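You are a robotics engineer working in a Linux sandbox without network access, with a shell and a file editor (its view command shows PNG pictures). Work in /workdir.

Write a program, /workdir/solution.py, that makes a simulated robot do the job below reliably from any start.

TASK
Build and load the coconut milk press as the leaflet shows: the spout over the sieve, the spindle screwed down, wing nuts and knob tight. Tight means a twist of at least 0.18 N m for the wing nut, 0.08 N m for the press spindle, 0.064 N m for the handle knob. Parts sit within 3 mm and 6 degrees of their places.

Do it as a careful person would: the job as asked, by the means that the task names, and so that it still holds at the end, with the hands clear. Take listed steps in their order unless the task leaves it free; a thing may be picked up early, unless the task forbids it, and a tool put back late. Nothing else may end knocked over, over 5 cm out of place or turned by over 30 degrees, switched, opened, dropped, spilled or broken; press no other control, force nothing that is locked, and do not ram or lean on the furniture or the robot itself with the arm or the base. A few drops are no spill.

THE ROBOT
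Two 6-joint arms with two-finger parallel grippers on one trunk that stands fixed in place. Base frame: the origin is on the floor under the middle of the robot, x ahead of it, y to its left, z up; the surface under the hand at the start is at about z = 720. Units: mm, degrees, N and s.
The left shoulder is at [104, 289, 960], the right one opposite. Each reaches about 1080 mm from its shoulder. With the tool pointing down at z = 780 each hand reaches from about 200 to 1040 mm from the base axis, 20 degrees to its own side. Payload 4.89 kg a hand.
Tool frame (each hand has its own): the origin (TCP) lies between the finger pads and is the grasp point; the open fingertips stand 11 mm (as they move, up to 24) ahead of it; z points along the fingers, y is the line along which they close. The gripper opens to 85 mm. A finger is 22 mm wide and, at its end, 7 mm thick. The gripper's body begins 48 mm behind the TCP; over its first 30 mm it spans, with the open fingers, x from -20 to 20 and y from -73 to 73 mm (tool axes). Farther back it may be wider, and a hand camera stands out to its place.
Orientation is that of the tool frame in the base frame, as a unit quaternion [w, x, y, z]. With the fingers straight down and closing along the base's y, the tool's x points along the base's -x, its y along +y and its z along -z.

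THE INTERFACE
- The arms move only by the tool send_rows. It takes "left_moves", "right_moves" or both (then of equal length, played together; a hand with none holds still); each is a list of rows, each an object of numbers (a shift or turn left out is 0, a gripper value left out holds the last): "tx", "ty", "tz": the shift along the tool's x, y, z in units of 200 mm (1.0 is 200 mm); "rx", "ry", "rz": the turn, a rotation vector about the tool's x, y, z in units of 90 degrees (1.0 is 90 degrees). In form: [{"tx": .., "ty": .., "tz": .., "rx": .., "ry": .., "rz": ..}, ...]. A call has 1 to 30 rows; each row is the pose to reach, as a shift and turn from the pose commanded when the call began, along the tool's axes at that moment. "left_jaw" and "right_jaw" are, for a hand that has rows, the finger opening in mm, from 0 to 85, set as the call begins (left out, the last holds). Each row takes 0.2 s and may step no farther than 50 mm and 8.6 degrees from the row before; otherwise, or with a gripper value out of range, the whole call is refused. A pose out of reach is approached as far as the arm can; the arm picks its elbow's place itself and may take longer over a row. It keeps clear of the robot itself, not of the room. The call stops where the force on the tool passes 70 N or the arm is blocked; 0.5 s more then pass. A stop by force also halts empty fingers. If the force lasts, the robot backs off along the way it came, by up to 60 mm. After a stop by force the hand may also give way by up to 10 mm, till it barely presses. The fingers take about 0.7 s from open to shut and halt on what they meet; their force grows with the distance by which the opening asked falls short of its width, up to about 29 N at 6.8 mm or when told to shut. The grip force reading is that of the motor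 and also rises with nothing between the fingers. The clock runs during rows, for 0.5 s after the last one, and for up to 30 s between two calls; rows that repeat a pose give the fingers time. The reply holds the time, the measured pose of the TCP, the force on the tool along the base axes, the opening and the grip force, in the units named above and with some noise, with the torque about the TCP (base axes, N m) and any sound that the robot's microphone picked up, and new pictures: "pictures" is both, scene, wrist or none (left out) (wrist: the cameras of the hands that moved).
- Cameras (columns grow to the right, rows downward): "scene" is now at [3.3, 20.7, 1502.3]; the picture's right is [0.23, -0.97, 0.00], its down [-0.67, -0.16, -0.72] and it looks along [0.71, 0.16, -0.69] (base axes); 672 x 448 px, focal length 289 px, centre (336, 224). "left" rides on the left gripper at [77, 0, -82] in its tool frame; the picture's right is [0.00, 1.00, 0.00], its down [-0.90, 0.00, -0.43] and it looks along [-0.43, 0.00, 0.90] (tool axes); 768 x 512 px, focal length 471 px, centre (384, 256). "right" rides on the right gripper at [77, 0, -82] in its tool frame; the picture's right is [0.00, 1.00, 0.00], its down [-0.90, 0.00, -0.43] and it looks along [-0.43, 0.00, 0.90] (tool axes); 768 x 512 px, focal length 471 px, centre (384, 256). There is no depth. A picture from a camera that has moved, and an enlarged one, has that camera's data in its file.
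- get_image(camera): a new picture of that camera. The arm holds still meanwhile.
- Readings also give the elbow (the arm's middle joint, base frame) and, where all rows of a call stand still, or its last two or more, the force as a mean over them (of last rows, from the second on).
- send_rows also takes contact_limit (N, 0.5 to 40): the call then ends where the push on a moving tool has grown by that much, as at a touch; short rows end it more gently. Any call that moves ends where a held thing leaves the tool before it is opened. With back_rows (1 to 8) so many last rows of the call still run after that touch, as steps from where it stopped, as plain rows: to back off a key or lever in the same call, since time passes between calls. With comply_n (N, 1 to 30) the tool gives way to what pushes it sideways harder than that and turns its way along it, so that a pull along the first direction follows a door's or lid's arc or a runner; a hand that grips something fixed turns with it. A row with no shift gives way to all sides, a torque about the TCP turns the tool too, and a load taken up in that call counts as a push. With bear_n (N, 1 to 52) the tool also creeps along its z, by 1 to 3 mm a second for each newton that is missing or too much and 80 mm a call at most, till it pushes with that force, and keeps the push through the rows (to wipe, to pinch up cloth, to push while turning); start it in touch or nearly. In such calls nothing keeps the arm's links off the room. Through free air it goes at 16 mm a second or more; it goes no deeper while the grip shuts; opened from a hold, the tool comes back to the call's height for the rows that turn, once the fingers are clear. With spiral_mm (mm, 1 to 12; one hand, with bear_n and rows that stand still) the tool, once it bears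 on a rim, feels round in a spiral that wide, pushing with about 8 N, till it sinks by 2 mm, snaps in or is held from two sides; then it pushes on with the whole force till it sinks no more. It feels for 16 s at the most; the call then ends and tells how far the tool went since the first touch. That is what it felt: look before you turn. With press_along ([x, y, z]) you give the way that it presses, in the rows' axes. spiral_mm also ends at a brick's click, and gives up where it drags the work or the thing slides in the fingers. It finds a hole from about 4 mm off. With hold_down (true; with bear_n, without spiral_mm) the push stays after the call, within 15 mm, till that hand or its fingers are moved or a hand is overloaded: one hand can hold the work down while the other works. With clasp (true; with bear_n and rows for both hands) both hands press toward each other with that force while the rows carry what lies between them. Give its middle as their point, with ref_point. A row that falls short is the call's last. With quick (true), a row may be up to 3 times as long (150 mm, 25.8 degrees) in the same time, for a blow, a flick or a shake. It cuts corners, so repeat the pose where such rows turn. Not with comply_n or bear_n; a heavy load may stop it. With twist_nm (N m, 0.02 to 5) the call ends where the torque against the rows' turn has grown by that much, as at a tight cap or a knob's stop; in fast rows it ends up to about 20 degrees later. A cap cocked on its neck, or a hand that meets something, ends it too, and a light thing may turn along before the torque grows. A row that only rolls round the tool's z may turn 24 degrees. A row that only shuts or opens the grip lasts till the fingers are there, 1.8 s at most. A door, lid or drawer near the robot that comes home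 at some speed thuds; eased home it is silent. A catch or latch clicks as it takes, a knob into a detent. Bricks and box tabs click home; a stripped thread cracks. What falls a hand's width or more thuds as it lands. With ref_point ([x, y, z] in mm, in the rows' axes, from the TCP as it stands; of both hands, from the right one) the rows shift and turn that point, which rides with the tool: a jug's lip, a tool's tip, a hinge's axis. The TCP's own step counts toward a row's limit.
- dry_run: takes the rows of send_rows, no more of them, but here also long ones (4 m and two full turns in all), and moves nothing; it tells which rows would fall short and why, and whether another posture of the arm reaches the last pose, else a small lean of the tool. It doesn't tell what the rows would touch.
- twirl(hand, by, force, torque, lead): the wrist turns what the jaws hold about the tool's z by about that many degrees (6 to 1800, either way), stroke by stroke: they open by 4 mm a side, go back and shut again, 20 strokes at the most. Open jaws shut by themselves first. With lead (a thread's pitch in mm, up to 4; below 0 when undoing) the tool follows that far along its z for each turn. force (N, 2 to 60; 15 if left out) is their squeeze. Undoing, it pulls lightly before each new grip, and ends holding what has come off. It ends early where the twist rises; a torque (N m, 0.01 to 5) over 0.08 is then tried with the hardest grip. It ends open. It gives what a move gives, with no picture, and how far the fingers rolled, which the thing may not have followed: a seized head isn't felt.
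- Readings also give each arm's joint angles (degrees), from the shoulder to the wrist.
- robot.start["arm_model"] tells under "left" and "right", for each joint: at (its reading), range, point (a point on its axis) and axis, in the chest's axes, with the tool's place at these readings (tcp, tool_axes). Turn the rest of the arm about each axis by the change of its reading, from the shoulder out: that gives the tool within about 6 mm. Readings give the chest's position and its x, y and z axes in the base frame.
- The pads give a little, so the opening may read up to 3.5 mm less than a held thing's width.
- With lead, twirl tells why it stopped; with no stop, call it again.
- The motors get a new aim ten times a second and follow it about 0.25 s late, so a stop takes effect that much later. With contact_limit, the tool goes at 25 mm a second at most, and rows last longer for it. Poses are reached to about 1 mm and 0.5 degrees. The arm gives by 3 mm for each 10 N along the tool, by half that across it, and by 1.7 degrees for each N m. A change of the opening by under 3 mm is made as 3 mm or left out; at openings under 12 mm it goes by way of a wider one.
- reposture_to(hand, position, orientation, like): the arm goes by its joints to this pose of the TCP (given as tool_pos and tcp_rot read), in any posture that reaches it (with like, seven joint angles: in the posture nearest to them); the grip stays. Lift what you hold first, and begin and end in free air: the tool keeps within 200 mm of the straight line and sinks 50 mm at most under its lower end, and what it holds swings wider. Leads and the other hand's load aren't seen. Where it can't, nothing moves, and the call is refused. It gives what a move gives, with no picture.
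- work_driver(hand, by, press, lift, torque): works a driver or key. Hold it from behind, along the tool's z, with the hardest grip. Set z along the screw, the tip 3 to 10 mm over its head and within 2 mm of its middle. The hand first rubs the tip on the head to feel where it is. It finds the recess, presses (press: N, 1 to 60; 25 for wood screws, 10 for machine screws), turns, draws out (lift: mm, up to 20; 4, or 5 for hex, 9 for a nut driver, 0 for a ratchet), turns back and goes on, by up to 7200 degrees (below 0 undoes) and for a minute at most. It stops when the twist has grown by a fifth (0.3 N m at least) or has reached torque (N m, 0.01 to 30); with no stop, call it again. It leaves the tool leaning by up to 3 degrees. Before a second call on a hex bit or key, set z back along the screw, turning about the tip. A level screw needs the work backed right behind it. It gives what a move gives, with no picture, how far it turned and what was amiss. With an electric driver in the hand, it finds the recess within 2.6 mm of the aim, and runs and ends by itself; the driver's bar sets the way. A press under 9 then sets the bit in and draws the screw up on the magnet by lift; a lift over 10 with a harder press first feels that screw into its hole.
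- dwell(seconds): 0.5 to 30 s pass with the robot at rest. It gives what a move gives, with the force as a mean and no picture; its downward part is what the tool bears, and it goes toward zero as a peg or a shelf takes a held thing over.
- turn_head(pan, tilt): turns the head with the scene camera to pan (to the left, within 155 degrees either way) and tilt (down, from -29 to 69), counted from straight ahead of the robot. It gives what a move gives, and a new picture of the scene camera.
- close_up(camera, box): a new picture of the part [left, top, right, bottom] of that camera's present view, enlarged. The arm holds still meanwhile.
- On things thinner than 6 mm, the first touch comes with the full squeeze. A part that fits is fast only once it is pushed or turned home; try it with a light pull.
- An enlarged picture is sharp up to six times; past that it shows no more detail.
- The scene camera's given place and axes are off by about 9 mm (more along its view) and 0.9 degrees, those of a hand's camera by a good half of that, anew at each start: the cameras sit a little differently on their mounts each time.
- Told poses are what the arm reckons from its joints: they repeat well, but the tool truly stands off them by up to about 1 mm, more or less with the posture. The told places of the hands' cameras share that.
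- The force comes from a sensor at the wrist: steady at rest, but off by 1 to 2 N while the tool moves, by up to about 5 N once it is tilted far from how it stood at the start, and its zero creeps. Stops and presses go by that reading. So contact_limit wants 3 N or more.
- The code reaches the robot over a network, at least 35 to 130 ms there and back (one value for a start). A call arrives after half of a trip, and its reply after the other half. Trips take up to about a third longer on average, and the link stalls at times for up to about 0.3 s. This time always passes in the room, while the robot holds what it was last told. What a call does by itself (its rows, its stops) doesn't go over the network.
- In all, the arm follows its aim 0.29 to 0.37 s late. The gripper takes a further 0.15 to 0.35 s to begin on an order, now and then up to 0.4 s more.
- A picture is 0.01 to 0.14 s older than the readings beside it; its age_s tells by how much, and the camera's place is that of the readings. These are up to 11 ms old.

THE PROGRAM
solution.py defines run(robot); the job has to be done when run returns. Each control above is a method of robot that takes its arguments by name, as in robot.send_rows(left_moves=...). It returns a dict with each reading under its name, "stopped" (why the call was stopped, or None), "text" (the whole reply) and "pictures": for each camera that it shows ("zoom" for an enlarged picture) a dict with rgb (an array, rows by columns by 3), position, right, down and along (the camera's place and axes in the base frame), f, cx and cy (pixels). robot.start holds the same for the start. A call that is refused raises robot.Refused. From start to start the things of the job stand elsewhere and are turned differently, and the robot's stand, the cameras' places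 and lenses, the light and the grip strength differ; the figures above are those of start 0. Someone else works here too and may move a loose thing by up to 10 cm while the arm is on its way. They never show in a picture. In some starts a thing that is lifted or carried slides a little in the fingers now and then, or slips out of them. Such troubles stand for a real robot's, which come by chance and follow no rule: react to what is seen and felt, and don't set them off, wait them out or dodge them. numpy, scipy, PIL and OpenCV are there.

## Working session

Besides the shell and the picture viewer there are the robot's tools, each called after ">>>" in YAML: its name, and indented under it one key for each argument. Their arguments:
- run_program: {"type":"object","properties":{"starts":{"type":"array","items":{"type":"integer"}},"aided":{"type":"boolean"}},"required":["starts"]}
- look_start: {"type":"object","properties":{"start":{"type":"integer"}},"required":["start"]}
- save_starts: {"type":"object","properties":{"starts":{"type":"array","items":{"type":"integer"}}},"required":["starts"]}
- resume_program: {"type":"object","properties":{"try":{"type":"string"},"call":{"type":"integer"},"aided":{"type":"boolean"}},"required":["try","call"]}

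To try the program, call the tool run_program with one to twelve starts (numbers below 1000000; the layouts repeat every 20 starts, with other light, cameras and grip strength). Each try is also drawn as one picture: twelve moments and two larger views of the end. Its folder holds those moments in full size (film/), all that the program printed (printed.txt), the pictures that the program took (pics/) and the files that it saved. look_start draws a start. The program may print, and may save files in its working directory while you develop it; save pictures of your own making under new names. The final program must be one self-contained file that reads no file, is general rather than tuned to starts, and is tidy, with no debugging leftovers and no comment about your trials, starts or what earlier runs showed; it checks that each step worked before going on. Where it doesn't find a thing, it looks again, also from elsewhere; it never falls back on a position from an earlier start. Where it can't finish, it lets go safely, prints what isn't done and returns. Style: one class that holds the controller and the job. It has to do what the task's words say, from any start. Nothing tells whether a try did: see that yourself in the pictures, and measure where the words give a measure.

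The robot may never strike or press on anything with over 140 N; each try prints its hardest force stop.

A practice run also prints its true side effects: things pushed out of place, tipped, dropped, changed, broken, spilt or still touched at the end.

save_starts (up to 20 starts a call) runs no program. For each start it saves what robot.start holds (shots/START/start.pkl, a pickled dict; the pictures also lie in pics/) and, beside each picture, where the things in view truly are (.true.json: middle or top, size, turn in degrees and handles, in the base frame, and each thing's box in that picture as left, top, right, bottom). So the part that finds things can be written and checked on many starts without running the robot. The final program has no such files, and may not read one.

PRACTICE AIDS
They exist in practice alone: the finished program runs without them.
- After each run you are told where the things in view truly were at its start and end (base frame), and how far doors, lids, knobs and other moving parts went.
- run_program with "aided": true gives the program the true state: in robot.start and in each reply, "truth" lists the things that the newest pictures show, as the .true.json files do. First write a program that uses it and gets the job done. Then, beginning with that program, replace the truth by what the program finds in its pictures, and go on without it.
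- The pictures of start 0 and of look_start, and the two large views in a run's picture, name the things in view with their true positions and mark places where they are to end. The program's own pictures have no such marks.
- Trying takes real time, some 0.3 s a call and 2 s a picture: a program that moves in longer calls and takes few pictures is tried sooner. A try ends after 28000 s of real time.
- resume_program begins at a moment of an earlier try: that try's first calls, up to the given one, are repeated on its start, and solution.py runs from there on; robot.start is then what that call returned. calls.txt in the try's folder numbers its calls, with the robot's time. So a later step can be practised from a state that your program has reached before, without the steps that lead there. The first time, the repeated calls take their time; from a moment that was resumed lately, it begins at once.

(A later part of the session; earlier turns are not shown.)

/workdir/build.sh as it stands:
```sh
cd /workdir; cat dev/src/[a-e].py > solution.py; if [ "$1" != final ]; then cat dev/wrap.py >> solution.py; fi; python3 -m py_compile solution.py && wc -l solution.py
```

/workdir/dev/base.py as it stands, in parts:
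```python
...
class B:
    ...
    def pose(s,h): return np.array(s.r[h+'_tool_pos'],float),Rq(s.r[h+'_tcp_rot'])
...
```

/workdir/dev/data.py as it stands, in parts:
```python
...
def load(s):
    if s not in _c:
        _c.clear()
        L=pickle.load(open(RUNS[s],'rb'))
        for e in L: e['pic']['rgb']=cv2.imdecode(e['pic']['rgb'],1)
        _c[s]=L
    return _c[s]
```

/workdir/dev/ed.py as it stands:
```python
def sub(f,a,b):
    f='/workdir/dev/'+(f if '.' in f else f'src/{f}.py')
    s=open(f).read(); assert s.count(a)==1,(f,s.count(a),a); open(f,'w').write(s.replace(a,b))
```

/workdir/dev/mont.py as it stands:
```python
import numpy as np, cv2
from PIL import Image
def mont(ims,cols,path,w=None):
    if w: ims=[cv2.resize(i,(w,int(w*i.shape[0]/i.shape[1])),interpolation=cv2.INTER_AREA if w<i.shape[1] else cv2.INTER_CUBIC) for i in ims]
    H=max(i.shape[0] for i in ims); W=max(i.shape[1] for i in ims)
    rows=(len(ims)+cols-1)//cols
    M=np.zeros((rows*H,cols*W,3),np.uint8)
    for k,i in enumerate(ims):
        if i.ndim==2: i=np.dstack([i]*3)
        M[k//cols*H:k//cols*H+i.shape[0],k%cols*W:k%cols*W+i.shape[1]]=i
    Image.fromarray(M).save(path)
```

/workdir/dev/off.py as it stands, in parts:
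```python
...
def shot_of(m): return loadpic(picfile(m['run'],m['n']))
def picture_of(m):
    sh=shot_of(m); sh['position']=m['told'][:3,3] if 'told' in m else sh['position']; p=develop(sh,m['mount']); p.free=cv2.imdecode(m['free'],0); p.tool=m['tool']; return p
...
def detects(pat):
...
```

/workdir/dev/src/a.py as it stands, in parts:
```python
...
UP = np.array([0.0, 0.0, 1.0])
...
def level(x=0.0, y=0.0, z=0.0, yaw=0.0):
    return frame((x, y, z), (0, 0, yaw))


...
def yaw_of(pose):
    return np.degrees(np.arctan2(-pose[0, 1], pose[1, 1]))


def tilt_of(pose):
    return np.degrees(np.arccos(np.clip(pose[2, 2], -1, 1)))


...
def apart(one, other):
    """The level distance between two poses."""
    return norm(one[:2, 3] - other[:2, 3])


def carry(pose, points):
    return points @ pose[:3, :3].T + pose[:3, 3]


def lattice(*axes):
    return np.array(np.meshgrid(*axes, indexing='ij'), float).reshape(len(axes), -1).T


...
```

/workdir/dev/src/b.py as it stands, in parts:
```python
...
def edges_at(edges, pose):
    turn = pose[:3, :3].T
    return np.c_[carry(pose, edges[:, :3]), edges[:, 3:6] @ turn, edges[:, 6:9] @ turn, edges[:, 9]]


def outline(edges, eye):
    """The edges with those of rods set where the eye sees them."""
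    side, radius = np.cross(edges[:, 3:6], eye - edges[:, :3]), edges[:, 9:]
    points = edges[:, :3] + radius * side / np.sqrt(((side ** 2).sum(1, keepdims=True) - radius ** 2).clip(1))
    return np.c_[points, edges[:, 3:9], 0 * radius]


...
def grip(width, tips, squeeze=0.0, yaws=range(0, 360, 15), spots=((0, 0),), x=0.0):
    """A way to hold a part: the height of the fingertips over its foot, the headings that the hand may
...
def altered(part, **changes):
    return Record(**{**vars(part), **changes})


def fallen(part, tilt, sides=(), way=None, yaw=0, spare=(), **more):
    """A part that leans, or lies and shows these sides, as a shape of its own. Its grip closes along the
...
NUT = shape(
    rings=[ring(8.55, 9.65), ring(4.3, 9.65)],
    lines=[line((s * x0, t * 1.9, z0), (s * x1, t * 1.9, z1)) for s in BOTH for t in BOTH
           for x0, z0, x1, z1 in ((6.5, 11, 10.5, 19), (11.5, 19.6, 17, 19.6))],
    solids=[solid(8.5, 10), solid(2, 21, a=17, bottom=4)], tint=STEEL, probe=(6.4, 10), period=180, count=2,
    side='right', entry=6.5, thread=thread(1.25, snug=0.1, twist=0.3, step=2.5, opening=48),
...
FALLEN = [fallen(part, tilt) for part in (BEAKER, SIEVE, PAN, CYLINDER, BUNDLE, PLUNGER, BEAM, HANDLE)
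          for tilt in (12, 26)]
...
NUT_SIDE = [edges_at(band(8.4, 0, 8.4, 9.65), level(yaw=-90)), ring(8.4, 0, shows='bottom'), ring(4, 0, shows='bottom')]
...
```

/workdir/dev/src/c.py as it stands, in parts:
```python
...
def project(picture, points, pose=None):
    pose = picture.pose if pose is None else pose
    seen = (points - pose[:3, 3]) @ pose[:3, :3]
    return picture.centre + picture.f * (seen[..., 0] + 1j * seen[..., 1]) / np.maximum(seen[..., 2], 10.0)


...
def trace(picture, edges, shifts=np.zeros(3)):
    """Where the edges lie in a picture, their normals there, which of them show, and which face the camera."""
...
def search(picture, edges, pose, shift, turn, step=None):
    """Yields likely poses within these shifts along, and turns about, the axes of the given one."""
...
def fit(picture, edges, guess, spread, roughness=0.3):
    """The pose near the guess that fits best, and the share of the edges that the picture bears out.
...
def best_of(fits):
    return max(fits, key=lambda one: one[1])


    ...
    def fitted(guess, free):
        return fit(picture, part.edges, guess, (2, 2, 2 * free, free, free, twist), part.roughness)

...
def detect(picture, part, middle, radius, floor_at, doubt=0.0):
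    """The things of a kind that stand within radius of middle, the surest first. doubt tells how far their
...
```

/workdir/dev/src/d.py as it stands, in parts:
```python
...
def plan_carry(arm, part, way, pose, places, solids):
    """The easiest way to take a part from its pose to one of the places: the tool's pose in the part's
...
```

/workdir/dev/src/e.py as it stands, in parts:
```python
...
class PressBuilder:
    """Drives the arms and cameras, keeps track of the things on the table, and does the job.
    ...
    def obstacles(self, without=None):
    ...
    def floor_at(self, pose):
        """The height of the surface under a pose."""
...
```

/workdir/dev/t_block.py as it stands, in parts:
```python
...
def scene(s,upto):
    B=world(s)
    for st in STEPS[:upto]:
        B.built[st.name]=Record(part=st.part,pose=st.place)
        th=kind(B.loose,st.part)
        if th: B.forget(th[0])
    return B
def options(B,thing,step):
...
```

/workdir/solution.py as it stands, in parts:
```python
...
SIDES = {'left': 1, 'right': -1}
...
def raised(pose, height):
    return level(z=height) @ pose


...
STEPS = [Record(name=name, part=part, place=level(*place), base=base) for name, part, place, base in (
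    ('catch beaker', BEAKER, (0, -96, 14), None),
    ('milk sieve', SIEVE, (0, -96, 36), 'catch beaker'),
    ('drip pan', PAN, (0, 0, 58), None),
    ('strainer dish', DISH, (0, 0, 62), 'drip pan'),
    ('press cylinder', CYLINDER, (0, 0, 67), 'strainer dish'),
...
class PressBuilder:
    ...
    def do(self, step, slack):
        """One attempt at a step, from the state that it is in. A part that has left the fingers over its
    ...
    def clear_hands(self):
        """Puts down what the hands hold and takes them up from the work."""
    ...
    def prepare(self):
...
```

View /workdir/v/a.png

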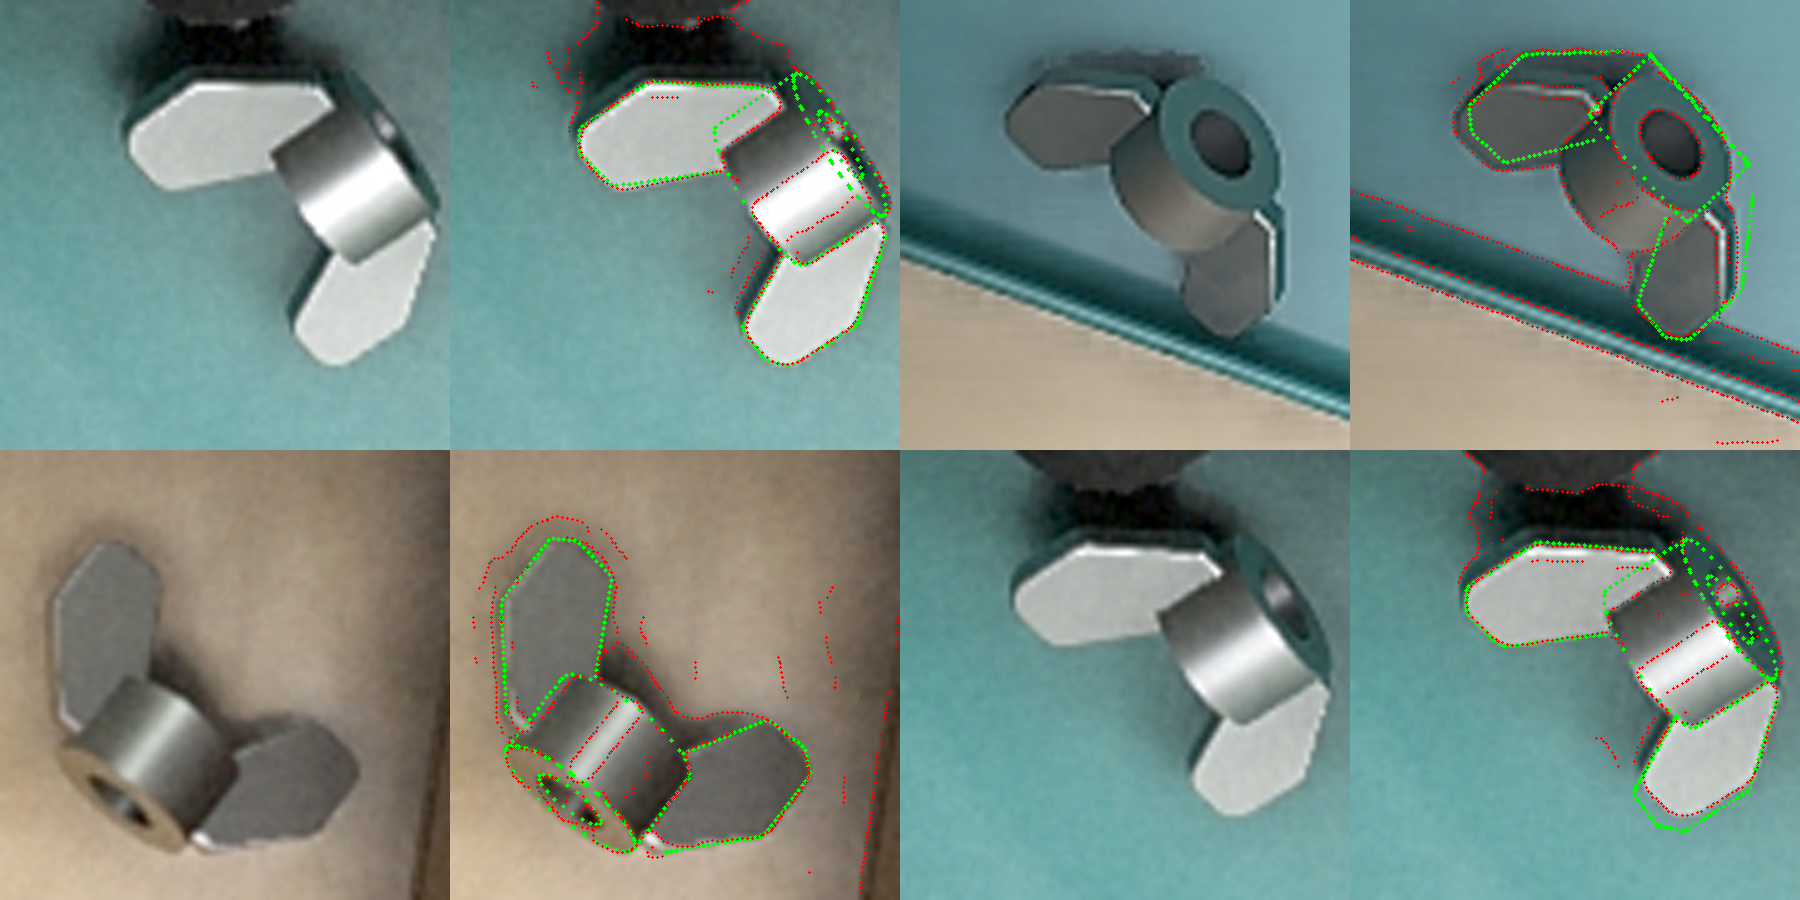

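```bash
cd /workdir/dev; python3 - <<'E'
from ed import sub
sub('b',"""def fallen(part, tilt, sides=(), way=None, yaw=0, spare=(), **more):""","""def fallen(part, tilt, sides=(), way=None, yaw=0, roll=0, probe=None, spare=(), **more):""")
sub('b',"""    x, _, height = max(carry(rest, body), key=lambda point: point[2])
""","""    x, _, height = max(carry(rest, body), key=lambda point: point[2])
    if probe is None:
        probe = sides[0][:, :3] * UP if sides else part.probe
""")
sub('b',"""        probe=carry(rest, sides[0][:, :3] * UP if sides else part.probe), period=360, mark=None, fall=10,
        upright=part, rest=rest, sway=(0, 12, 10), grip=way, spare=[way, *spare],
""","""        probe=carry(rest, probe), period=360, mark=None, fall=10, upright=part, rest=rest,
        sway=(roll, 0 if yaw else 12, 10), grip=way, spare=[way, *spare],
""")
sub('b',"""FALLEN += [fallen(NUT, tilt, NUT_SIDE, way=grip(37.5, 12), yaw=90) for tilt in (90, 121)]
""","""FALLEN += [fallen(NUT, tilt, NUT_SIDE, grip(37.5, 12), 90, roll, lattice((-14, 14), [0], (11, 14, 17)))
           for tilt, roll in ((90, 20), (121, 0))]
""")
E
cat > t_nut2.py <<'E'
from off import *
import sys
CASES={'047_start144':(697,-231,90),'047_start147':(845,-203,121),'047_start149':(859,-190,121),'047_start152':(820,-244,90),'047_start153':(735,-175,121)}
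SH=[s for s in FALLEN if s.upright is NUT]
for run,(x,y,tilt) in CASES.items():
    seen=set(); first=min(int(l.split()[0]) for l in open(f'/workdir/runs/{run}/log.txt') if 'TRUE (%d.0 %d.0'%(x,y) in l)-8
    for m in detects(run):
        if m['n'] in seen or m['n']<first or m['name']!='wing nut' or len(seen)>7: continue
        if apart(m['middle'],level(x,y))>m['radius']*.8: continue
        seen.add(m['n']); p=picture_of(m)
        B=Record(trays=m['trays'],stand=m['stand']); fl=lambda q:PressBuilder.floor_at(B,q)
        t0=time.time()
        r=sorted((t for sh in SH for t in detect(p,altered(sh,support=0.3),m['middle'],m['radius'],fl)),key=lambda t:-t.margin)
        good=[(i,round(tilt_of(t.part.rest)),round(t.margin+.3,2),round(yaw_of(t.pose)),round(tilt_of(t.pose))) for i,t in enumerate(r) if apart(t.pose,level(x,y))<16]
        bad=[round(t.margin+.3,2) for t in r if apart(t.pose,level(x,y))>=16][:3]
        print(run[-3:],tilt,m['n'],m['radius'],'good',[tuple(map(float,g)) for g in good[:2]],'bad',list(map(float,bad)),'%.0fs'%(time.time()-t0),flush=True)
E
python3 t_nut2.py
```

```text
144 90 126 290 good [(0.0, 90.0, 0.85, 28.0, 12.0)] bad [0.65, 0.55, 0.54] 12s
144 90 128 50 good [(0.0, 90.0, 0.64, 27.0, 16.0), (1.0, 121.0, 0.45, 25.0, 7.0)] bad [0.32] 1s
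144 90 132 290 good [(0.0, 90.0, 0.78, 30.0, 14.0)] bad [0.44, 0.39, 0.38] 11s
144 90 136 290 good [(1.0, 90.0, 0.52, -11.0, 10.0), (16.0, 121.0, 0.37, -41.0, 4.0)] bad [0.55, 0.49, 0.45] 11s
144 90 144 50 good [(0.0, 90.0, 0.66, 28.0, 17.0), (1.0, 121.0, 0.42, 22.0, 5.0)] bad [0.34, 0.32] 1s
144 90 148 290 good [(0.0, 90.0, 0.62, 30.0, 17.0), (4.0, 121.0, 0.45, 39.0, 0.0)] bad [0.52, 0.47, 0.46] 11s
144 90 160 290 good [(0.0, 90.0, 0.66, 30.0, 15.0), (2.0, 90.0, 0.47, -14.0, 15.0)] bad [0.52, 0.46, 0.4] 11s
144 90 172 290 good [(0.0, 90.0, 0.84, 30.0, 19.0)] bad [0.57, 0.53, 0.5] 12s
147 121 72 290 good [(0.0, 121.0, 0.67, -38.0, 2.0), (1.0, 121.0, 0.46, 157.0, 8.0)] bad [0.44, 0.43, 0.4] 11s
147 121 86 290 good [(0.0, 121.0, 0.65, -38.0, 0.0), (2.0, 90.0, 0.45, -77.0, 1.0)] bad [0.47, 0.39, 0.37] 11s
147 121 108 290 good [(0.0, 121.0, 0.7, -39.0, 2.0), (5.0, 121.0, 0.37, 151.0, 0.0)] bad [0.44, 0.41, 0.39] 12s
147 121 110 50 good [(0.0, 121.0, 0.73, -39.0, 1.0), (1.0, 90.0, 0.41, -41.0, 8.0)] bad [0.37] 1s
147 121 112 290 good [] bad [0.55, 0.49, 0.46] 12s
147 121 150 290 good [(0.0, 121.0, 0.7, -39.0, 1.0), (9.0, 121.0, 0.39, 119.0, 2.0)] bad [0.56, 0.52, 0.43] 11s
147 121 157 290 good [(0.0, 121.0, 0.67, -38.0, 2.0), (2.0, 121.0, 0.45, 156.0, 7.0)] bad [0.56, 0.44, 0.43] 11s
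147 121 161 290 good [] bad [0.58, 0.46, 0.4] 10s
149 121 124 290 good [(0.0, 90.0, 0.61, -128.0, 29.0), (1.0, 121.0, 0.6, -123.0, 1.0)] bad [0.57, 0.44, 0.43] 11s
149 121 126 50 good [(0.0, 121.0, 0.64, -121.0, 1.0), (1.0, 90.0, 0.35, -126.0, 6.0)] bad [] 1s
149 121 130 290 good [(0.0, 121.0, 0.56, -121.0, 0.0), (2.0, 90.0, 0.4, -118.0, 0.0)] bad [0.53, 0.39, 0.36] 11s
149 121 132 290 good [(1.0, 121.0, 0.6, -121.0, 2.0)] bad [0.65, 0.5, 0.5] 10s
149 121 136 290 good [] bad [0.57, 0.52, 0.44] 10s
149 121 146 290 good [] bad [0.45, 0.41, 0.33] 12s
152 90 131 290 good [(0.0, 90.0, 0.74, -53.0, 18.0), (1.0, 121.0, 0.51, -50.0, 19.0)] bad [0.49, 0.46, 0.39] 11s
152 90 135 50 good [(0.0, 90.0, 0.69, -54.0, 18.0), (3.0, 121.0, 0.32, -45.0, 5.0)] bad [0.46, 0.32] 1s
152 90 137 290 good [(0.0, 90.0, 0.72, -53.0, 5.0), (1.0, 121.0, 0.62, -53.0, 9.0)] bad [0.44, 0.41, 0.4] 11s
152 90 139 50 good [(0.0, 90.0, 0.78, -53.0, 18.0), (1.0, 121.0, 0.4, -44.0, 0.0)] bad [0.3] 1s
152 90 145 50 good [(0.0, 90.0, 0.76, -53.0, 18.0), (1.0, 121.0, 0.48, -50.0, 21.0)] bad [0.4, 0.37, 0.34] 1s
152 90 157 290 good [] bad [0.55, 0.47, 0.44] 11s
153 121 84 290 good [(0.0, 121.0, 0.59, 146.0, 2.0), (18.0, 90.0, 0.34, 104.0, 9.0)] bad [0.52, 0.47, 0.45] 11s
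153 121 88 50 good [(0.0, 121.0, 0.62, 146.0, 3.0), (1.0, 90.0, 0.46, 150.0, 19.0)] bad [] 1s
153 121 90 290 good [(0.0, 121.0, 0.69, 146.0, 2.0), (2.0, 90.0, 0.51, 138.0, 14.0)] bad [0.62, 0.43, 0.42] 11s
153 121 96 290 good [] bad [0.63, 0.54, 0.53] 11s
153 121 100 290 good [(0.0, 121.0, 0.51, 148.0, 2.0)] bad [0.51, 0.46, 0.44] 11s
153 121 102 290 good [(0.0, 121.0, 0.79, 147.0, 2.0), (1.0, 90.0, 0.68, 153.0, 17.0)] bad [0.35, 0.34, 0.34] 11s
153 121 104 290 good [(0.0, 121.0, 0.67, 148.0, 1.0), (1.0, 90.0, 0.5, 104.0, 21.0)] bad [] 10s
153 121 120 290 good [(0.0, 121.0, 0.57, 146.0, 2.0)] bad [0.54, 0.5, 0.48] 11s
```

```bash
cd /workdir/dev; python3 - <<'E'
import re,glob,numpy as np,collections
D=collections.defaultdict(list)
for f in sorted(glob.glob('/workdir/runs/047_*/log.txt')):
    true=None
    for l in open(f):
        m=re.search(r'closer at \(.*?\) (.*) rest \d+ margin \S+ ?(TRUE \((\S+) (\S+))?',l)
        if m: name=m[1]; true=(float(m[3]),float(m[4])) if m[2] else None; first=True; continue
        m=re.search(r'seen rest (\d+) \((\S+) (\S+) (\S+).*margin (\S+) score (\S+)',l)
        if m and first:
            first=False
            ok=true and np.hypot(float(m[2])-true[0],float(m[3])-true[1])<25
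            D[name,int(m[1])>0,bool(ok)].append(float(m[6]))
for k in sorted(D): print(k,len(D[k]),np.sort(D[k])[::-1][:14])
E
sed -n 108,175p ../runs/047_start152/calls.txt | head -30; grep -n "slipped\|DROP" ../runs/047_start1{44,47,49,52,53}/printed.txt | grep DROP
```

```text
('press spindle', False, True) 1 [0.27]
('press spindle', True, False) 19 [-0.01 -0.02 -0.05 -0.07 -0.08 -0.09 -0.09 -0.09 -0.09 -0.14 -0.14 -0.15
 -0.17 -0.18]
('press spindle', True, True) 4 [0.15 0.13 0.12 0.04]
('wing nut', False, True) 2 [0.3  0.17]
('wing nut', True, False) 45 [0.11 0.06 0.06 0.06 0.05 0.04 0.04 0.04 0.04 0.04 0.04 0.04 0.04 0.03]
('wing nut', True, True) 19 [0.11 0.1  0.09 0.09 0.08 0.07 0.06 0.06 0.05 0.04 0.02 0.01 0.   0.  ]
108 193.0 s send_rows
109 195.9 s send_rows
110 196.0 s get_image
111 196.2 s close_up
112 202.6 s send_rows
113 206.3 s send_rows
114 206.4 s get_image
115 206.6 s close_up
116 207.3 s get_image
117 207.5 s close_up
118 211.9 s send_rows
119 214.6 s send_rows
120 214.7 s get_image
121 218.7 s send_rows
122 218.8 s close_up
123 220.4 s send_rows
124 222.9 s send_rows
125 224.7 s send_rows
126 226.6 s send_rows
127 228.2 s send_rows
128 229.9 s send_rows
129 232.5 s send_rows
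130 234.4 s send_rows
131 234.5 s get_image
132 250.2 s send_rows
133 250.2 s get_image
134 253.8 s send_rows
135 253.8 s get_image
136 260.7 s send_rows
137 260.7 s get_image
../runs/047_start144/printed.txt:1:DROP first wing nut row 6 of 12 at [670. -77. 948.] call 75
../runs/047_start144/printed.txt:3:DROP second wing nut row 3 of 13 at [ 723. -178.  957.] call 123
../runs/047_start147/printed.txt:1:DROP first wing nut row 7 of 12 at [796.  -3. 969.] call 60
../runs/047_start149/printed.txt:1:DROP first wing nut row 2 of 24 at [ 828. -269.  958.] call 75
../runs/047_start149/printed.txt:3:DROP second wing nut row 7 of 11 at [875. -83. 967.] call 112
../runs/047_start152/printed.txt:1:DROP first wing nut row 4 of 29 at [ 721. -228.  958.] call 90
../runs/047_start152/printed.txt:3:DROP second wing nut row 4 of 10 at [ 870. -121.  946.] call 128
../runs/047_start153/printed.txt:1:DROP first wing nut row 6 of 12 at [ 837. -106.  950.] call 59
../runs/047_start153/printed.txt:12:DROP press spindle row 7 of 11 at [777. -83. 996.] call 426
```

```bash
cd /workdir/dev; cat > t_false.py <<'E'
from off import *
import re
SH=[s for s in FALLEN if s.upright is NUT]
C=[]
for f in sorted(glob.glob('/workdir/runs/047_*/log.txt')):
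    true=None
    for l in open(f):
        m=re.search(r'closer at \(.*?\) (.*) rest \d+ margin \S+ ?(TRUE \((\S+) (\S+))?',l)
        if m: name=m[1]; true=(float(m[3]),float(m[4])) if m[2] else None; first=True; continue
        m=re.search(r'seen rest (\d+) \((\S+) (\S+) (\S+).*margin (\S+) score (\S+)',l)
        if m and first:
            first=False
            ok=true and np.hypot(float(m[2])-true[0],float(m[3])-true[1])<25
            if not ok and name=='wing nut': C.append((float(m[6]),f.split('/')[-2],int(l.split()[0]),[float(m[i]) for i in (2,3,4)]))
ims=[]; seen=[]
for sc,run,n,pos in sorted(C,reverse=True):
    if any(r==run and norm(np.subtract(pos,q))<30 for r,q in seen): continue
    seen.append((run,pos))
    m=next(m for m in detects(run) if m['n']==n); p=picture_of(m)
    r=sorted((t for sh in SH for t in detect(p,altered(sh,support=0.3),level(*pos),25,lambda q:pos[2])),key=lambda t:-t.margin)
    raw=(255*(shot_of(m)['rgb']/255.)**.7).astype(np.uint8); c=project(p,np.array([pos],float)+UP*8)[0]; k=3; x0,y0=max(int(c.real)-70,0),max(int(c.imag)-70,0)
    im=cv2.resize(raw[y0:y0+140,x0:x0+140],None,fx=k,fy=k,interpolation=cv2.INTER_CUBIC)
    if r:
        t=r[0]; e=outline(edges_at(t.part.edges,t.pose),p.pose[:3,3]); px,_,sh,_=trace(p,e)
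        for q in px[sh]: cv2.circle(im,(int((q.real-x0)*k),int((q.imag-y0)*k)),1,(0,255,0),-1)
    cv2.putText(im,'%s:%d %.2f now %.2f'%(run[-3:],n,sc+.55,r[0].margin+.3 if r else 0),(3,20),0,.7,(255,255,0),2); ims.append(im)
    if len(ims)==8: break
mont(ims,4,'/workdir/v/a.png')
E
python3 t_false.py
```

```text
(no output)
```

View /workdir/v/a.png

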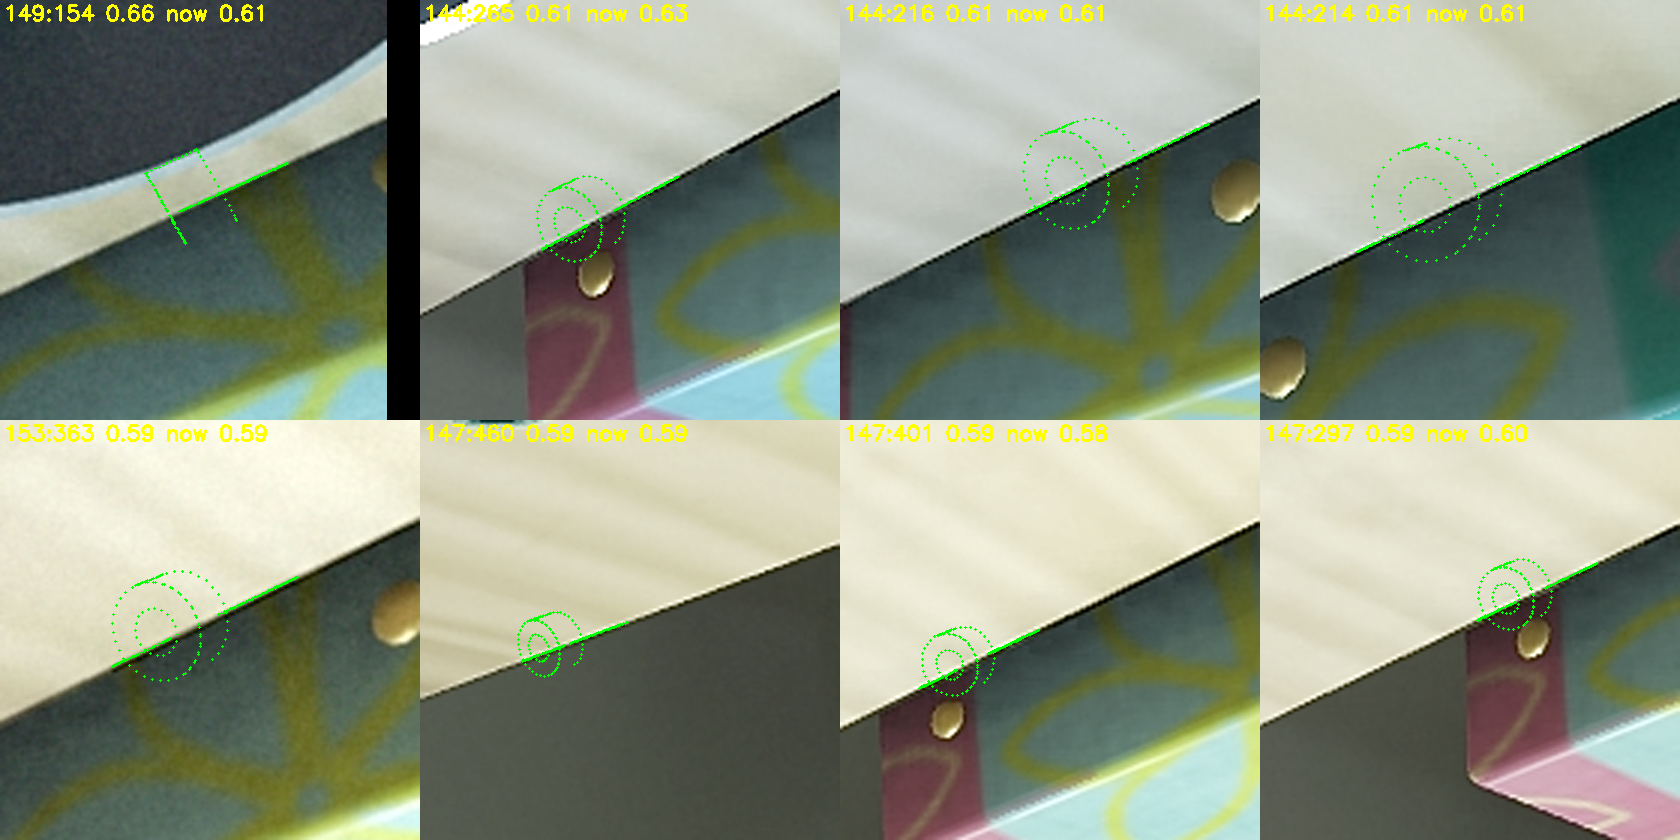

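```bash
cd /workdir/dev; python3 - <<'E'
from ed import sub
sub('b',"""FALLEN += [fallen(NUT, tilt, NUT_SIDE, grip(37.5, 12), 90, roll, lattice((-14, 14), [0], (11, 14, 17)))
           for tilt, roll in ((90, 20), (121, 0))]
""","""FALLEN += [fallen(NUT, tilt, NUT_SIDE, grip(37.5, 12), 90, roll, lattice((-14, 14), [0], (11, 14, 17)), support=0.38)
           for tilt, roll in ((90, 20), (121, 0))]
""")
sub('e',"if any(score > 0.2 for _, score in seen):","if any(score > 0.12 for _, score in seen):")
E
cat > exp_resume.py <<'E'


def _screw(self, arm, step):
    self.built[step.name].turned = 400
PressBuilder.screw_down = _screw
def _exp_run(self):
    self.prepare()
    for step in STEPS[7:9]:
        self.built[step.name] = Record(part=step.part, pose=raised(step.place, 7.5 if step.part is NUT else 0), turned=400)
    step = STEPS[9]
    for count in range(3):
        try:
            if count:
                self.clear_hands()
            self.do(step, 2.8)
            print('OK'); break
        except RuntimeError as e:
            print(e)
    self.clear_hands()
PressBuilder.run = _exp_run
_run1 = run
def run(robot):
    st = dict(robot.start)
    st.update(robot.dwell(seconds=0.5))
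    if 'arm_model' not in st:
        st['arm_model'] = _pk.load(open('/workdir/shots/0/start.pkl', 'rb'))['arm_model']
    st['pictures'] = {n: robot.get_image(camera=n)['pictures'][n] for n in SIDES}
    class R:
        start = st
        def __getattr__(self, n): return getattr(robot, n)
    _run1(R())
E
cd ..; bash build.sh; cat dev/exp_resume.py >> solution.py; for r in 144 147 149 152 153; do echo $r; grep -n "DO second\|FIND" runs/047_start$r/log.txt | head -8 | tr '\n' ';' | tr -s ' '; echo; done; ls shots
```

```text
1639 solution.py
144
5: 2 4.8 FIND_TRAYS;7: 3 5.8 FIND_STAND right;50: 30 52.5 FIND;91: 50 91.6 FIND;120: 65 115.8 FIND;144: 76 134.8 FIND;187: 96 161.2 DO second wing nut;189: 96 161.2 FIND;
147
5: 2 5.1 FIND_TRAYS;7: 3 6.3 FIND_STAND right;50: 30 55.5 FIND;90: 49 94.2 FIND;141: 70 126.5 FIND;169: 84 150.6 FIND;214: 106 180.7 DO second wing nut;216: 106 180.7 FIND;
149
5: 2 4.9 FIND_TRAYS;7: 3 6.0 FIND_STAND right;50: 30 52.5 FIND;91: 50 90.9 FIND;119: 64 115.5 FIND;144: 76 135.1 FIND;198: 101 173.9 DO second wing nut;200: 101 173.9 FIND;
152
5: 2 4.9 FIND_TRAYS;7: 3 6.1 FIND_STAND right;50: 30 52.8 FIND;92: 51 96.6 FIND;120: 65 121.2 FIND;149: 80 144.8 FIND;173: 91 164.2 FIND;228: 117 206.3 DO second wing nut;
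153
5: 2 5.0 FIND_TRAYS;7: 3 6.0 FIND_STAND right;50: 30 53.5 FIND;90: 49 90.5 FIND;114: 60 110.1 FIND;159: 82 138.0 DO second wing nut;161: 82 138.0 FIND;259: 120 335.9 DO second wing nut;
0
1
10
11
12
13
14
142
144
145
147
148
149
15
151
152
153
154
157
16
17
18
19
2
3
4
5
6
7
8
9
```

>>> resume_program:
  try: "047_start152"
  call: 129
  aided: true

```text
start 152: the program ran to its end; ended at 614 s after 103 calls; force stops 0; side effects: none; picture: runs/049_start152/film.png
truly, at the start (base frame, mm): press stand middle [860.0, 3.0, 817.0], turned -97.0 degrees; catch beaker middle [698.0, 200.0, 742.0], turned -88.0 degrees; milk sieve middle [788.0, 204.0, 734.0], turned -88.0 degrees; drip pan middle [845.0, 351.0, 737.0], turned -88.0 degrees; strainer dish middle [877.0, 223.0, 733.0], turned -88.0 degrees; press cylinder middle [698.0, 365.0, 757.0], turned -88.0 degrees; coconut bundle middle [740.0, 282.0, 742.0], turned -88.0 degrees; wooden plunger middle [715.0, -211.0, 744.0], turned -95.0 degrees; cross beam middle [903.0, -301.0, 732.0], turned -95.0 degrees; turning handle middle [823.0, -352.0, 729.0], turned 60.0 degrees; wing nut middle [667.0, -294.0, 734.0], turned -143.0 degrees; wing nut middle [711.0, -411.0, 734.0], turned 17.0 degrees; press spindle middle [800.0, -208.0, 765.0], turned -95.0 degrees; handle knob middle [789.0, -253.0, 733.0], turned 160.0 degrees; teal spindle tray middle [799.0, -293.0, 733.0], turned -95.0 degrees; teal press tray middle [789.0, 289.0, 726.0], turned -88.0 degrees
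truly, at the end (base frame, mm): press stand middle [860.0, 3.0, 817.0], turned -97.0 degrees; catch beaker middle [698.0, 200.0, 742.0], turned -88.0 degrees; milk sieve middle [788.0, 204.0, 734.0], turned -88.0 degrees; drip pan middle [845.0, 351.0, 737.0], turned -88.0 degrees; strainer dish middle [877.0, 223.0, 733.0], turned -88.0 degrees; press cylinder middle [698.0, 365.0, 757.0], turned -88.0 degrees; coconut bundle middle [740.0, 282.0, 742.0], turned -88.0 degrees; wooden plunger middle [715.0, -211.0, 744.0], turned -95.0 degrees; cross beam middle [900.0, -2.0, 893.0], turned 83.0 degrees; turning handle middle [823.0, -352.0, 729.0], turned 60.0 degrees; wing nut middle [911.0, 85.0, 919.0], turned 39.0 degrees; wing nut middle [820.0, -244.0, 732.0], turned 37.0 degrees; press spindle middle [800.0, -208.0, 765.0], turned -95.0 degrees; handle knob middle [788.0, -253.0, 733.0], turned 159.0 degrees; teal spindle tray middle [799.0, -293.0, 733.0], turned -95.0 degrees; press leaflet middle [1125.0, 92.0, 853.0], turned -96.0 degrees
no hand can get at it
no hand can get at it
no hand can get at it
```

```bash
cd /workdir; sed -n '/DO second/,$p' runs/049_start152/log.txt | cut -c1-220 | head -60; cat dev/t_block.py
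```

```text
  30  286.3 DO second wing nut
  30  286.3  FETCH second wing nut
  30  286.3   FIND
  30  286.3    SURVEY
  30  286.3     PARK left
  31  290.8      > l 9 {'left_jaw': 85.0} [559.2 560.4 1079.2] j7=-31 w=85.2 F[-0.3 0.1 0.0] T[-0.02 -0.06 0.02] 
  32  294.3     > r 9 {'right_jaw': 85.0} [756.5 -295.0 1030.6] j7=0 w=85.2 F[0.3 -0.5 -0.8] T[0.05 0.04 0.02] 
  33  294.3     > get_image right
  33  294.3    loose knob (788.7 -253.3 724.0 y-0.0 t0.0) plunger (715.1 -210.9 724.0 y-0.0 t0.0) handle (823.1 -352.2 724.0 y61.6 t0.0) spindle (800.7 -207.8 724.0 y-25.6 t0.0) tray (798.7 -294.4 720.0 y85.5 t0.0)
  33  294.3    SURVEY
  34  301.0     > r 18 {'right_jaw': 85.0} [830.7 -267.3 1032.0] j7=142 w=85.2 F[0.4 -0.5 0.2] T[0.04 0.06 0.01] 
  35  301.0     > get_image right
  35  301.0    loose handle (823.2 -352.4 724.0 y60.3 t0.0) plunger (714.8 -211.1 724.0 y-0.0 t0.0) knob (788.3 -253.4 724.0 y-0.0 t0.0) spindle (800.4 -208.0 724.0 y25.6 t0.0) tray (799.2 -294.7 720.0 y85.4 t0.0)
  35  301.0    LOOK_CLOSER wing nut
  36  319.1     > r 19 {'right_jaw': 85.0} [824.4 -243.4 881.1] j7=0 w=85.2 F[0.5 -0.2 1.0] T[0.03 0.08 0.03] 
  37  319.1     > get_image right
  37  319.1    closer at (824.4 -250.3 724.7 y-53.4 t5.3) wing nut rest 90 margin 0.36 TRUE (820.0 -244.0 718.0 y37.0 t0.0) tilt 90
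  37  319.1       seen rest 90 (822.0 -252.4 724.4 y-53.1 t18.5) margin 0.36 score 0.26
  37  319.1       seen rest 121 (828.0 -252.2 718.6 y-50.9 t24.0) margin 0.20 score 0.10
  37  319.1       seen rest 121 (829.9 -252.0 712.7 y-50.2 t19.7) margin 0.19 score -0.01
  37  319.1       seen rest 90 (828.6 -252.0 708.1 y-50.8 t9.5) margin 0.18 score -0.02
  37  319.1   found wing nut rest 90 (822.0 -252.4 724.4 y-53.1 t18.5) margin 0.36 TRUE (820.0 -244.0 718.0 y37.0 t0.0) tilt 90
  37  319.1   SHIFT wing nut
  37  319.1    PICK_UP wing nut
  37  319.1     APPROACH wing nut
  37  319.1    PICK_UP wing nut
  37  319.1     APPROACH wing nut
  37  319.1   DRAG_CLEAR wing nut
  37  319.1    APPROACH wing nut
  37  319.1   !! fetch no hand can get at it
  37  319.1  !! do no hand can get at it
  37  319.1 CLEAR_HANDS
  38  326.5  > r 9 {'contact_limit': 9} [824.5 -243.3 921.4] j7=1 w=85.2 F[0.7 -0.3 0.1] T[0.04 0.11 0.00] 
  38  326.5 DO second wing nut
  38  326.5  FETCH second wing nut
  38  326.5   FIND
  38  326.5    SURVEY
  39  328.3     > r 5 {'right_jaw': 85.0} [756.7 -295.0 1031.2] j7=-0 w=85.2 F[0.9 -0.2 0.5] T[0.02 0.13 0.00] 
  40  328.3     > get_image right
  40  328.3    loose plunger (714.8 -211.1 724.0 y-0.0 t0.0) spindle (800.6 -208.0 724.0 y25.9 t0.0) knob (785.1 -254.8 724.0 y-0.0 t0.0) handle (823.1 -352.6 724.0 y61.4 t0.0) tray (798.8 -294.4 720.0 y85.4 t0.0)
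  40  328.3    SURVEY
  41  334.1     > r 18 {'right_jaw': 85.0} [832.3 -268.2 1030.8] j7=142 w=85.2 F[0.8 -0.7 -0.1] T[0.09 0.11 0.01] 
  42  334.1     > get_image right
  42  334.1    loose handle (823.0 -352.4 724.0 y60.3 t0.0) plunger (714.6 -211.2 724.0 y-0.0 t0.0) knob (788.2 -253.4 724.0 y-0.0 t0.0) spindle (800.2 -208.1 724.0 y-28.9 t0.0) tray (799.0 -294.8 720.0 y85.4 t0.0)
  42  334.1    LOOK_CLOSER wing nut
  43  351.9     > r 19 {'right_jaw': 85.0} [824.1 -242.5 881.9] j7=0 w=85.2 F[1.1 -0.5 0.5] T[0.06 0.14 0.02] 
  44  351.9     > get_image right
  44  351.9    closer at (825.2 -250.6 729.4 y-53.5 t22.0) wing nut rest 121 margin 0.30 TRUE (820.0 -244.0 718.0 y37.0 t0.0) tilt 90
  44  351.9       seen rest 121 (826.3 -252.1 723.3 y-52.0 t29.3) margin 0.26 score 0.16
  44  351.9       seen rest 121 (832.8 -250.8 701.5 y-53.7 t17.0) margin 0.15 score -0.05
  44  351.9   found wing nut rest 121 (826.3 -252.1 723.3 y-52.0 t29.3) margin 0.26 TRUE (820.0 -244.0 718.0 y37.0 t0.0) tilt 90
  44  351.9   SHIFT wing nut
  44  351.9    PICK_UP wing nut
  44  351.9     APPROACH wing nut
  44  351.9    PICK_UP wing nut
  44  351.9     APPROACH wing nut
  44  351.9   DRAG_CLEAR wing nut
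  44  351.9    APPROACH wing nut
  44  351.9   !! fetch no hand can get at it
  44  351.9  !! do no hand can get at it
from t_plan import *
def scene(s,upto):
    B=world(s)
    for st in STEPS[:upto]:
        B.built[st.name]=Record(part=st.part,pose=st.place)
        th=kind(B.loose,st.part)
        if th: B.forget(th[0])
    return B
def options(B,thing,step):
    part=thing.part.upright or thing.part; out=[]
    places=[B.seat_of(step)@level(yaw=y) for y in range(0,360,15)]
    def plan(way,places):
        for arm in (B.arms['right'],B.arms['left']):
            p=plan_carry(arm,thing.part,way,thing.pose,[q@inv(thing.part.rest) for q in places],B.obstacles(thing))
            if p: return arm.name[0]+'%.0f'%(180-tilt_of(thing.pose@p[0]))
        return '-'
    if thing.part is part or part is SPINDLE: out.append('direct '+plan(thing.part.grip,places))
    calls=[]
    B.pick_up=lambda th,way,spots: calls.append('%d:%s'%(len(spots),plan(way,spots)))
    B.shift(thing)
    return out+calls
SP=next(f for f in FALLEN if f.upright is SPINDLE)
def lying(x,y,z,yaw,t): return level(x,y,z,yaw)@frame(turn=(0,t,0))
if __name__=='__main__':
  for s,pose in ((5,lying(783.7,11.7,719.7,34.3,13.5)),(9,lying(803.1,-136.1,719.9,104.6,10.3)),(12,lying(918.9,-292.9,723.9,23.9,9.1))):
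    B=scene(s,10); B.loose=[t for t in B.loose if t.part is not SPINDLE]
    t0=time.time(); print(s,options(B,Record(part=SP,pose=pose),STEPS[10]),time.time()-t0)
  B=scene(8,9); B.loose=[t for t in B.loose if t.part is not NUT]
  th=Record(part=NUT,pose=level(778.7,-288.8,724,32.2)); print(options(B,th,STEPS[9]))
  for way in NUT.spare:
    for st in way.stances:
        pts=carry(th.pose@st@holding(way,0),way.points); so=B.obstacles(th)
        print(way.width,[round(needed_rise(pts,so[i:i+1],2.5,1.5),1) for i in range(len(so)) if needed_rise(pts,so[i:i+1],2.5,1.5)>0])
  print(SP.grip.tips,SP.height,SP.rest.round(1))
  rng=np.random.default_rng(0)
  import collections
  for shape_,upto in ((SP,10),)+tuple((f,8) for f in FALLEN if f.upright is NUT):
   C=collections.Counter()
   for s in range(0,20,2):
    B=scene(s,upto); B.loose=[t for t in B.loose if t.part is not shape_.upright]
    n=0
    while n<6:
        u=rng.random(); p=B.holder[:2,3]*(1-u)+B.stand[:2,3]*u+rng.normal(0,45,2)
        pose=level(*p,0,rng.uniform(0,360)); pose[2,3]=B.floor_at(pose)
        if needed_rise(carry(pose,shape_.hull),B.obstacles(),0,0)>3: continue
        n+=1; o=options(B,Record(part=shape_,pose=pose),STEPS[upto])
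        k=next((i for i,x in enumerate(o) if x[-1]!='-'),None); C[k, round(pose[2,3])]+=1
   print(round(tilt_of(shape_.rest)),dict(C))
```

```bash
cd /workdir/dev; python3 - <<'E'
from ed import sub
sub('b',"way=None, yaw=0, roll=0, probe=None, spare=(), **more):","way=None, yaw=0, probe=None, spare=(), sway=(0, 12, 10), **more):")
sub('b',"sway=(roll, 0 if yaw else 12, 10), grip=way","sway=sway, grip=way")
sub('b',"""FALLEN += [fallen(NUT, tilt, NUT_SIDE, grip(37.5, 12), 90, roll, lattice((-14, 14), [0], (11, 14, 17)), support=0.38)
           for tilt, roll in ((90, 20), (121, 0))]
""","""FALLEN += [fallen(NUT, tilt, NUT_SIDE, grip(37, 12), yaw, lattice((-14, 14), [0], (11, 14, 17)), sway=(0, 0, 10),
                  support=0.38) for tilt, yaw in ((90, 73), (90, 107), (121, 90))]
""")
sub('c',"""    def fitted(guess, free):
        return fit(picture, part.edges, guess, (2, 2, 2 * free, free, free, twist), part.roughness)

    guesses = itertools.islice(search(picture, edges_at(part.edges, inner), axes, shift, turn), 4)
    pose, support = best_of(fitted(guess @ inner, 2.5 if part.upright else 1) for guess in guesses)
""","""    def fitted(guess, free):
        return fit(picture, part.edges, guess, (2, 2, 2 * free, free, free, twist), part.roughness)

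    guesses = itertools.islice(search(picture, edges_at(part.edges, inner), axes, shift, turn), 4)
    pose, support = best_of(fitted(guess @ inner, max(turn[1] / 5, 0.2) if part.upright else 1) for guess in guesses)
""")
sub('c',"""            lean, twist = doubt / 40, 3 if part.period else 0
            spread = (2, 2, 1, 1, 2, 3) if part.upright else (2, 2, doubt / 4, lean, lean, twist)
""","""            lean, twist = turn[1] / 12 if part.upright else doubt / 40, 3 if part.period else 0
            spread = (2, 2, 1, lean, 2 * lean, 3) if part.upright else (2, 2, doubt / 4, lean, lean, twist)
""")
E
sed -i 's/round(tilt_of(t.part.rest)),round(t.margin/[s is t.part.src for s in SH].index(True),round(t.margin/; s/altered(sh,support=0.3)/altered(sh,support=0.3,src=sh)/; s/len(seen)>7/len(seen)>4/' t_nut2.py; python3 t_nut2.py
cat > t_nb.py <<'E'
from t_block import *
N=[f for f in FALLEN if f.upright is NUT]
for f in N: print(f.grip.tips,f.height,f.rest[:3,3].round(1),f.push.stances[0][:3,3])
for s,shape_,pose in ((12,N[0],level(824,-252,724,-53)),(4,N[0],level(703,-227,724,29)),(7,N[2],level(850,-207,724,-39)),(9,N[2],level(855,-196,724,-121)),(13,N[2],level(729,-171,720,146))):
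    B=scene(s,9); B.loose=[t for t in B.loose if t.part is not NUT]; th=Record(part=shape_,pose=pose)
    print(s,options(B,th,STEPS[9]),[bool(plan_carry(a,shape_,shape_.push,pose,[pose],B.obstacles())) for a in B.arms.values()])
E
python3 t_nb.py
```

```text
144 90 126 290 good [(0.0, 1.0, 0.77, 29.0, 0.0)] bad [0.63, 0.62, 0.52] 19s
144 90 128 50 good [(0.0, 1.0, 0.67, 29.0, 0.0), (1.0, 0.0, 0.43, 23.0, 0.0)] bad [] 2s
144 90 132 290 good [(0.0, 1.0, 0.77, 29.0, 0.0), (1.0, 0.0, 0.4, 21.0, 0.0)] bad [0.4, 0.39, 0.37] 20s
144 90 136 290 good [(2.0, 1.0, 0.44, 33.0, 0.0), (20.0, 0.0, 0.35, 49.0, 0.0)] bad [0.5, 0.46, 0.43] 20s
144 90 144 50 good [(0.0, 1.0, 0.66, 28.0, 0.0), (1.0, 0.0, 0.42, 20.0, 0.0)] bad [] 2s
147 121 72 290 good [(0.0, 2.0, 0.66, -39.0, 0.0), (6.0, 1.0, 0.4, 96.0, 0.0)] bad [0.66, 0.57, 0.46] 19s
147 121 86 290 good [(0.0, 2.0, 0.65, -38.0, 0.0), (3.0, 1.0, 0.43, 92.0, 0.0)] bad [0.5, 0.5, 0.41] 21s
147 121 108 290 good [(0.0, 2.0, 0.67, -39.0, 0.0), (5.0, 1.0, 0.39, -38.0, 0.0)] bad [0.58, 0.48, 0.42] 21s
147 121 110 50 good [(0.0, 2.0, 0.72, -40.0, 0.0), (1.0, 1.0, 0.39, -34.0, 0.0)] bad [0.34, 0.34] 2s
147 121 112 290 good [] bad [0.57, 0.5, 0.42] 19s
149 121 124 290 good [(2.0, 2.0, 0.59, -123.0, 0.0), (5.0, 1.0, 0.46, -126.0, 0.0)] bad [0.68, 0.61, 0.47] 18s
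149 121 126 50 good [(0.0, 2.0, 0.63, -121.0, 0.0), (1.0, 1.0, 0.39, -73.0, 0.0)] bad [] 1s
149 121 130 290 good [(0.0, 2.0, 0.55, -121.0, 0.0), (3.0, 0.0, 0.38, -120.0, 0.0)] bad [0.48, 0.41, 0.35] 18s
149 121 132 290 good [(1.0, 2.0, 0.59, -121.0, 0.0)] bad [0.6, 0.52, 0.49] 17s
149 121 136 290 good [] bad [0.5, 0.47, 0.46] 19s
152 90 131 290 good [(0.0, 0.0, 0.73, -54.0, 0.0), (6.0, 1.0, 0.44, -48.0, 0.0)] bad [0.64, 0.46, 0.46] 17s
152 90 135 50 good [(0.0, 0.0, 0.72, -53.0, 0.0), (2.0, 2.0, 0.32, -46.0, 0.0)] bad [0.38] 1s
152 90 137 290 good [(0.0, 0.0, 0.71, -53.0, 0.0), (1.0, 1.0, 0.56, -55.0, 0.0)] bad [0.41, 0.38, 0.37] 18s
152 90 139 50 good [(0.0, 0.0, 0.77, -53.0, 0.0), (1.0, 2.0, 0.39, -44.0, 0.0)] bad [0.32, 0.31] 1s
152 90 145 50 good [(0.0, 0.0, 0.75, -53.0, 0.0), (3.0, 1.0, 0.33, -50.0, 0.0)] bad [0.35, 0.35, 0.32] 1s
153 121 84 290 good [(2.0, 2.0, 0.57, 146.0, 0.0), (20.0, 0.0, 0.38, 148.0, 0.0)] bad [0.63, 0.58, 0.5] 18s
153 121 88 50 good [(0.0, 2.0, 0.58, 146.0, 0.0), (1.0, 0.0, 0.45, 150.0, 0.0)] bad [] 1s
153 121 90 290 good [(0.0, 2.0, 0.65, 146.0, 0.0), (5.0, 0.0, 0.39, 156.0, 0.0)] bad [0.48, 0.41, 0.4] 17s
153 121 96 290 good [] bad [0.54, 0.52, 0.49] 17s
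153 121 100 290 good [(1.0, 2.0, 0.5, 147.0, 0.0)] bad [0.54, 0.44, 0.43] 17s
2.5272952145914527 17.054590429182902 [-18.    0.    8.5] [-8.35  0.    0.  ]
2.5272952145914545 17.054590429182905 [-18.    0.    8.5] [-8.35  0.    0.  ]
2 19.499103169782828 [-15.4   0.   12.3] [-11.10269158   0.           0.        ]
12 ['96:-', '24:-'] [False, True]
4 ['96:-', '24:-'] [True, True]
7 ['96:-', '24:-'] [True, True]
9 ['96:-', '24:-'] [True, True]
13 ['96:-', '24:-'] [False, True]
```

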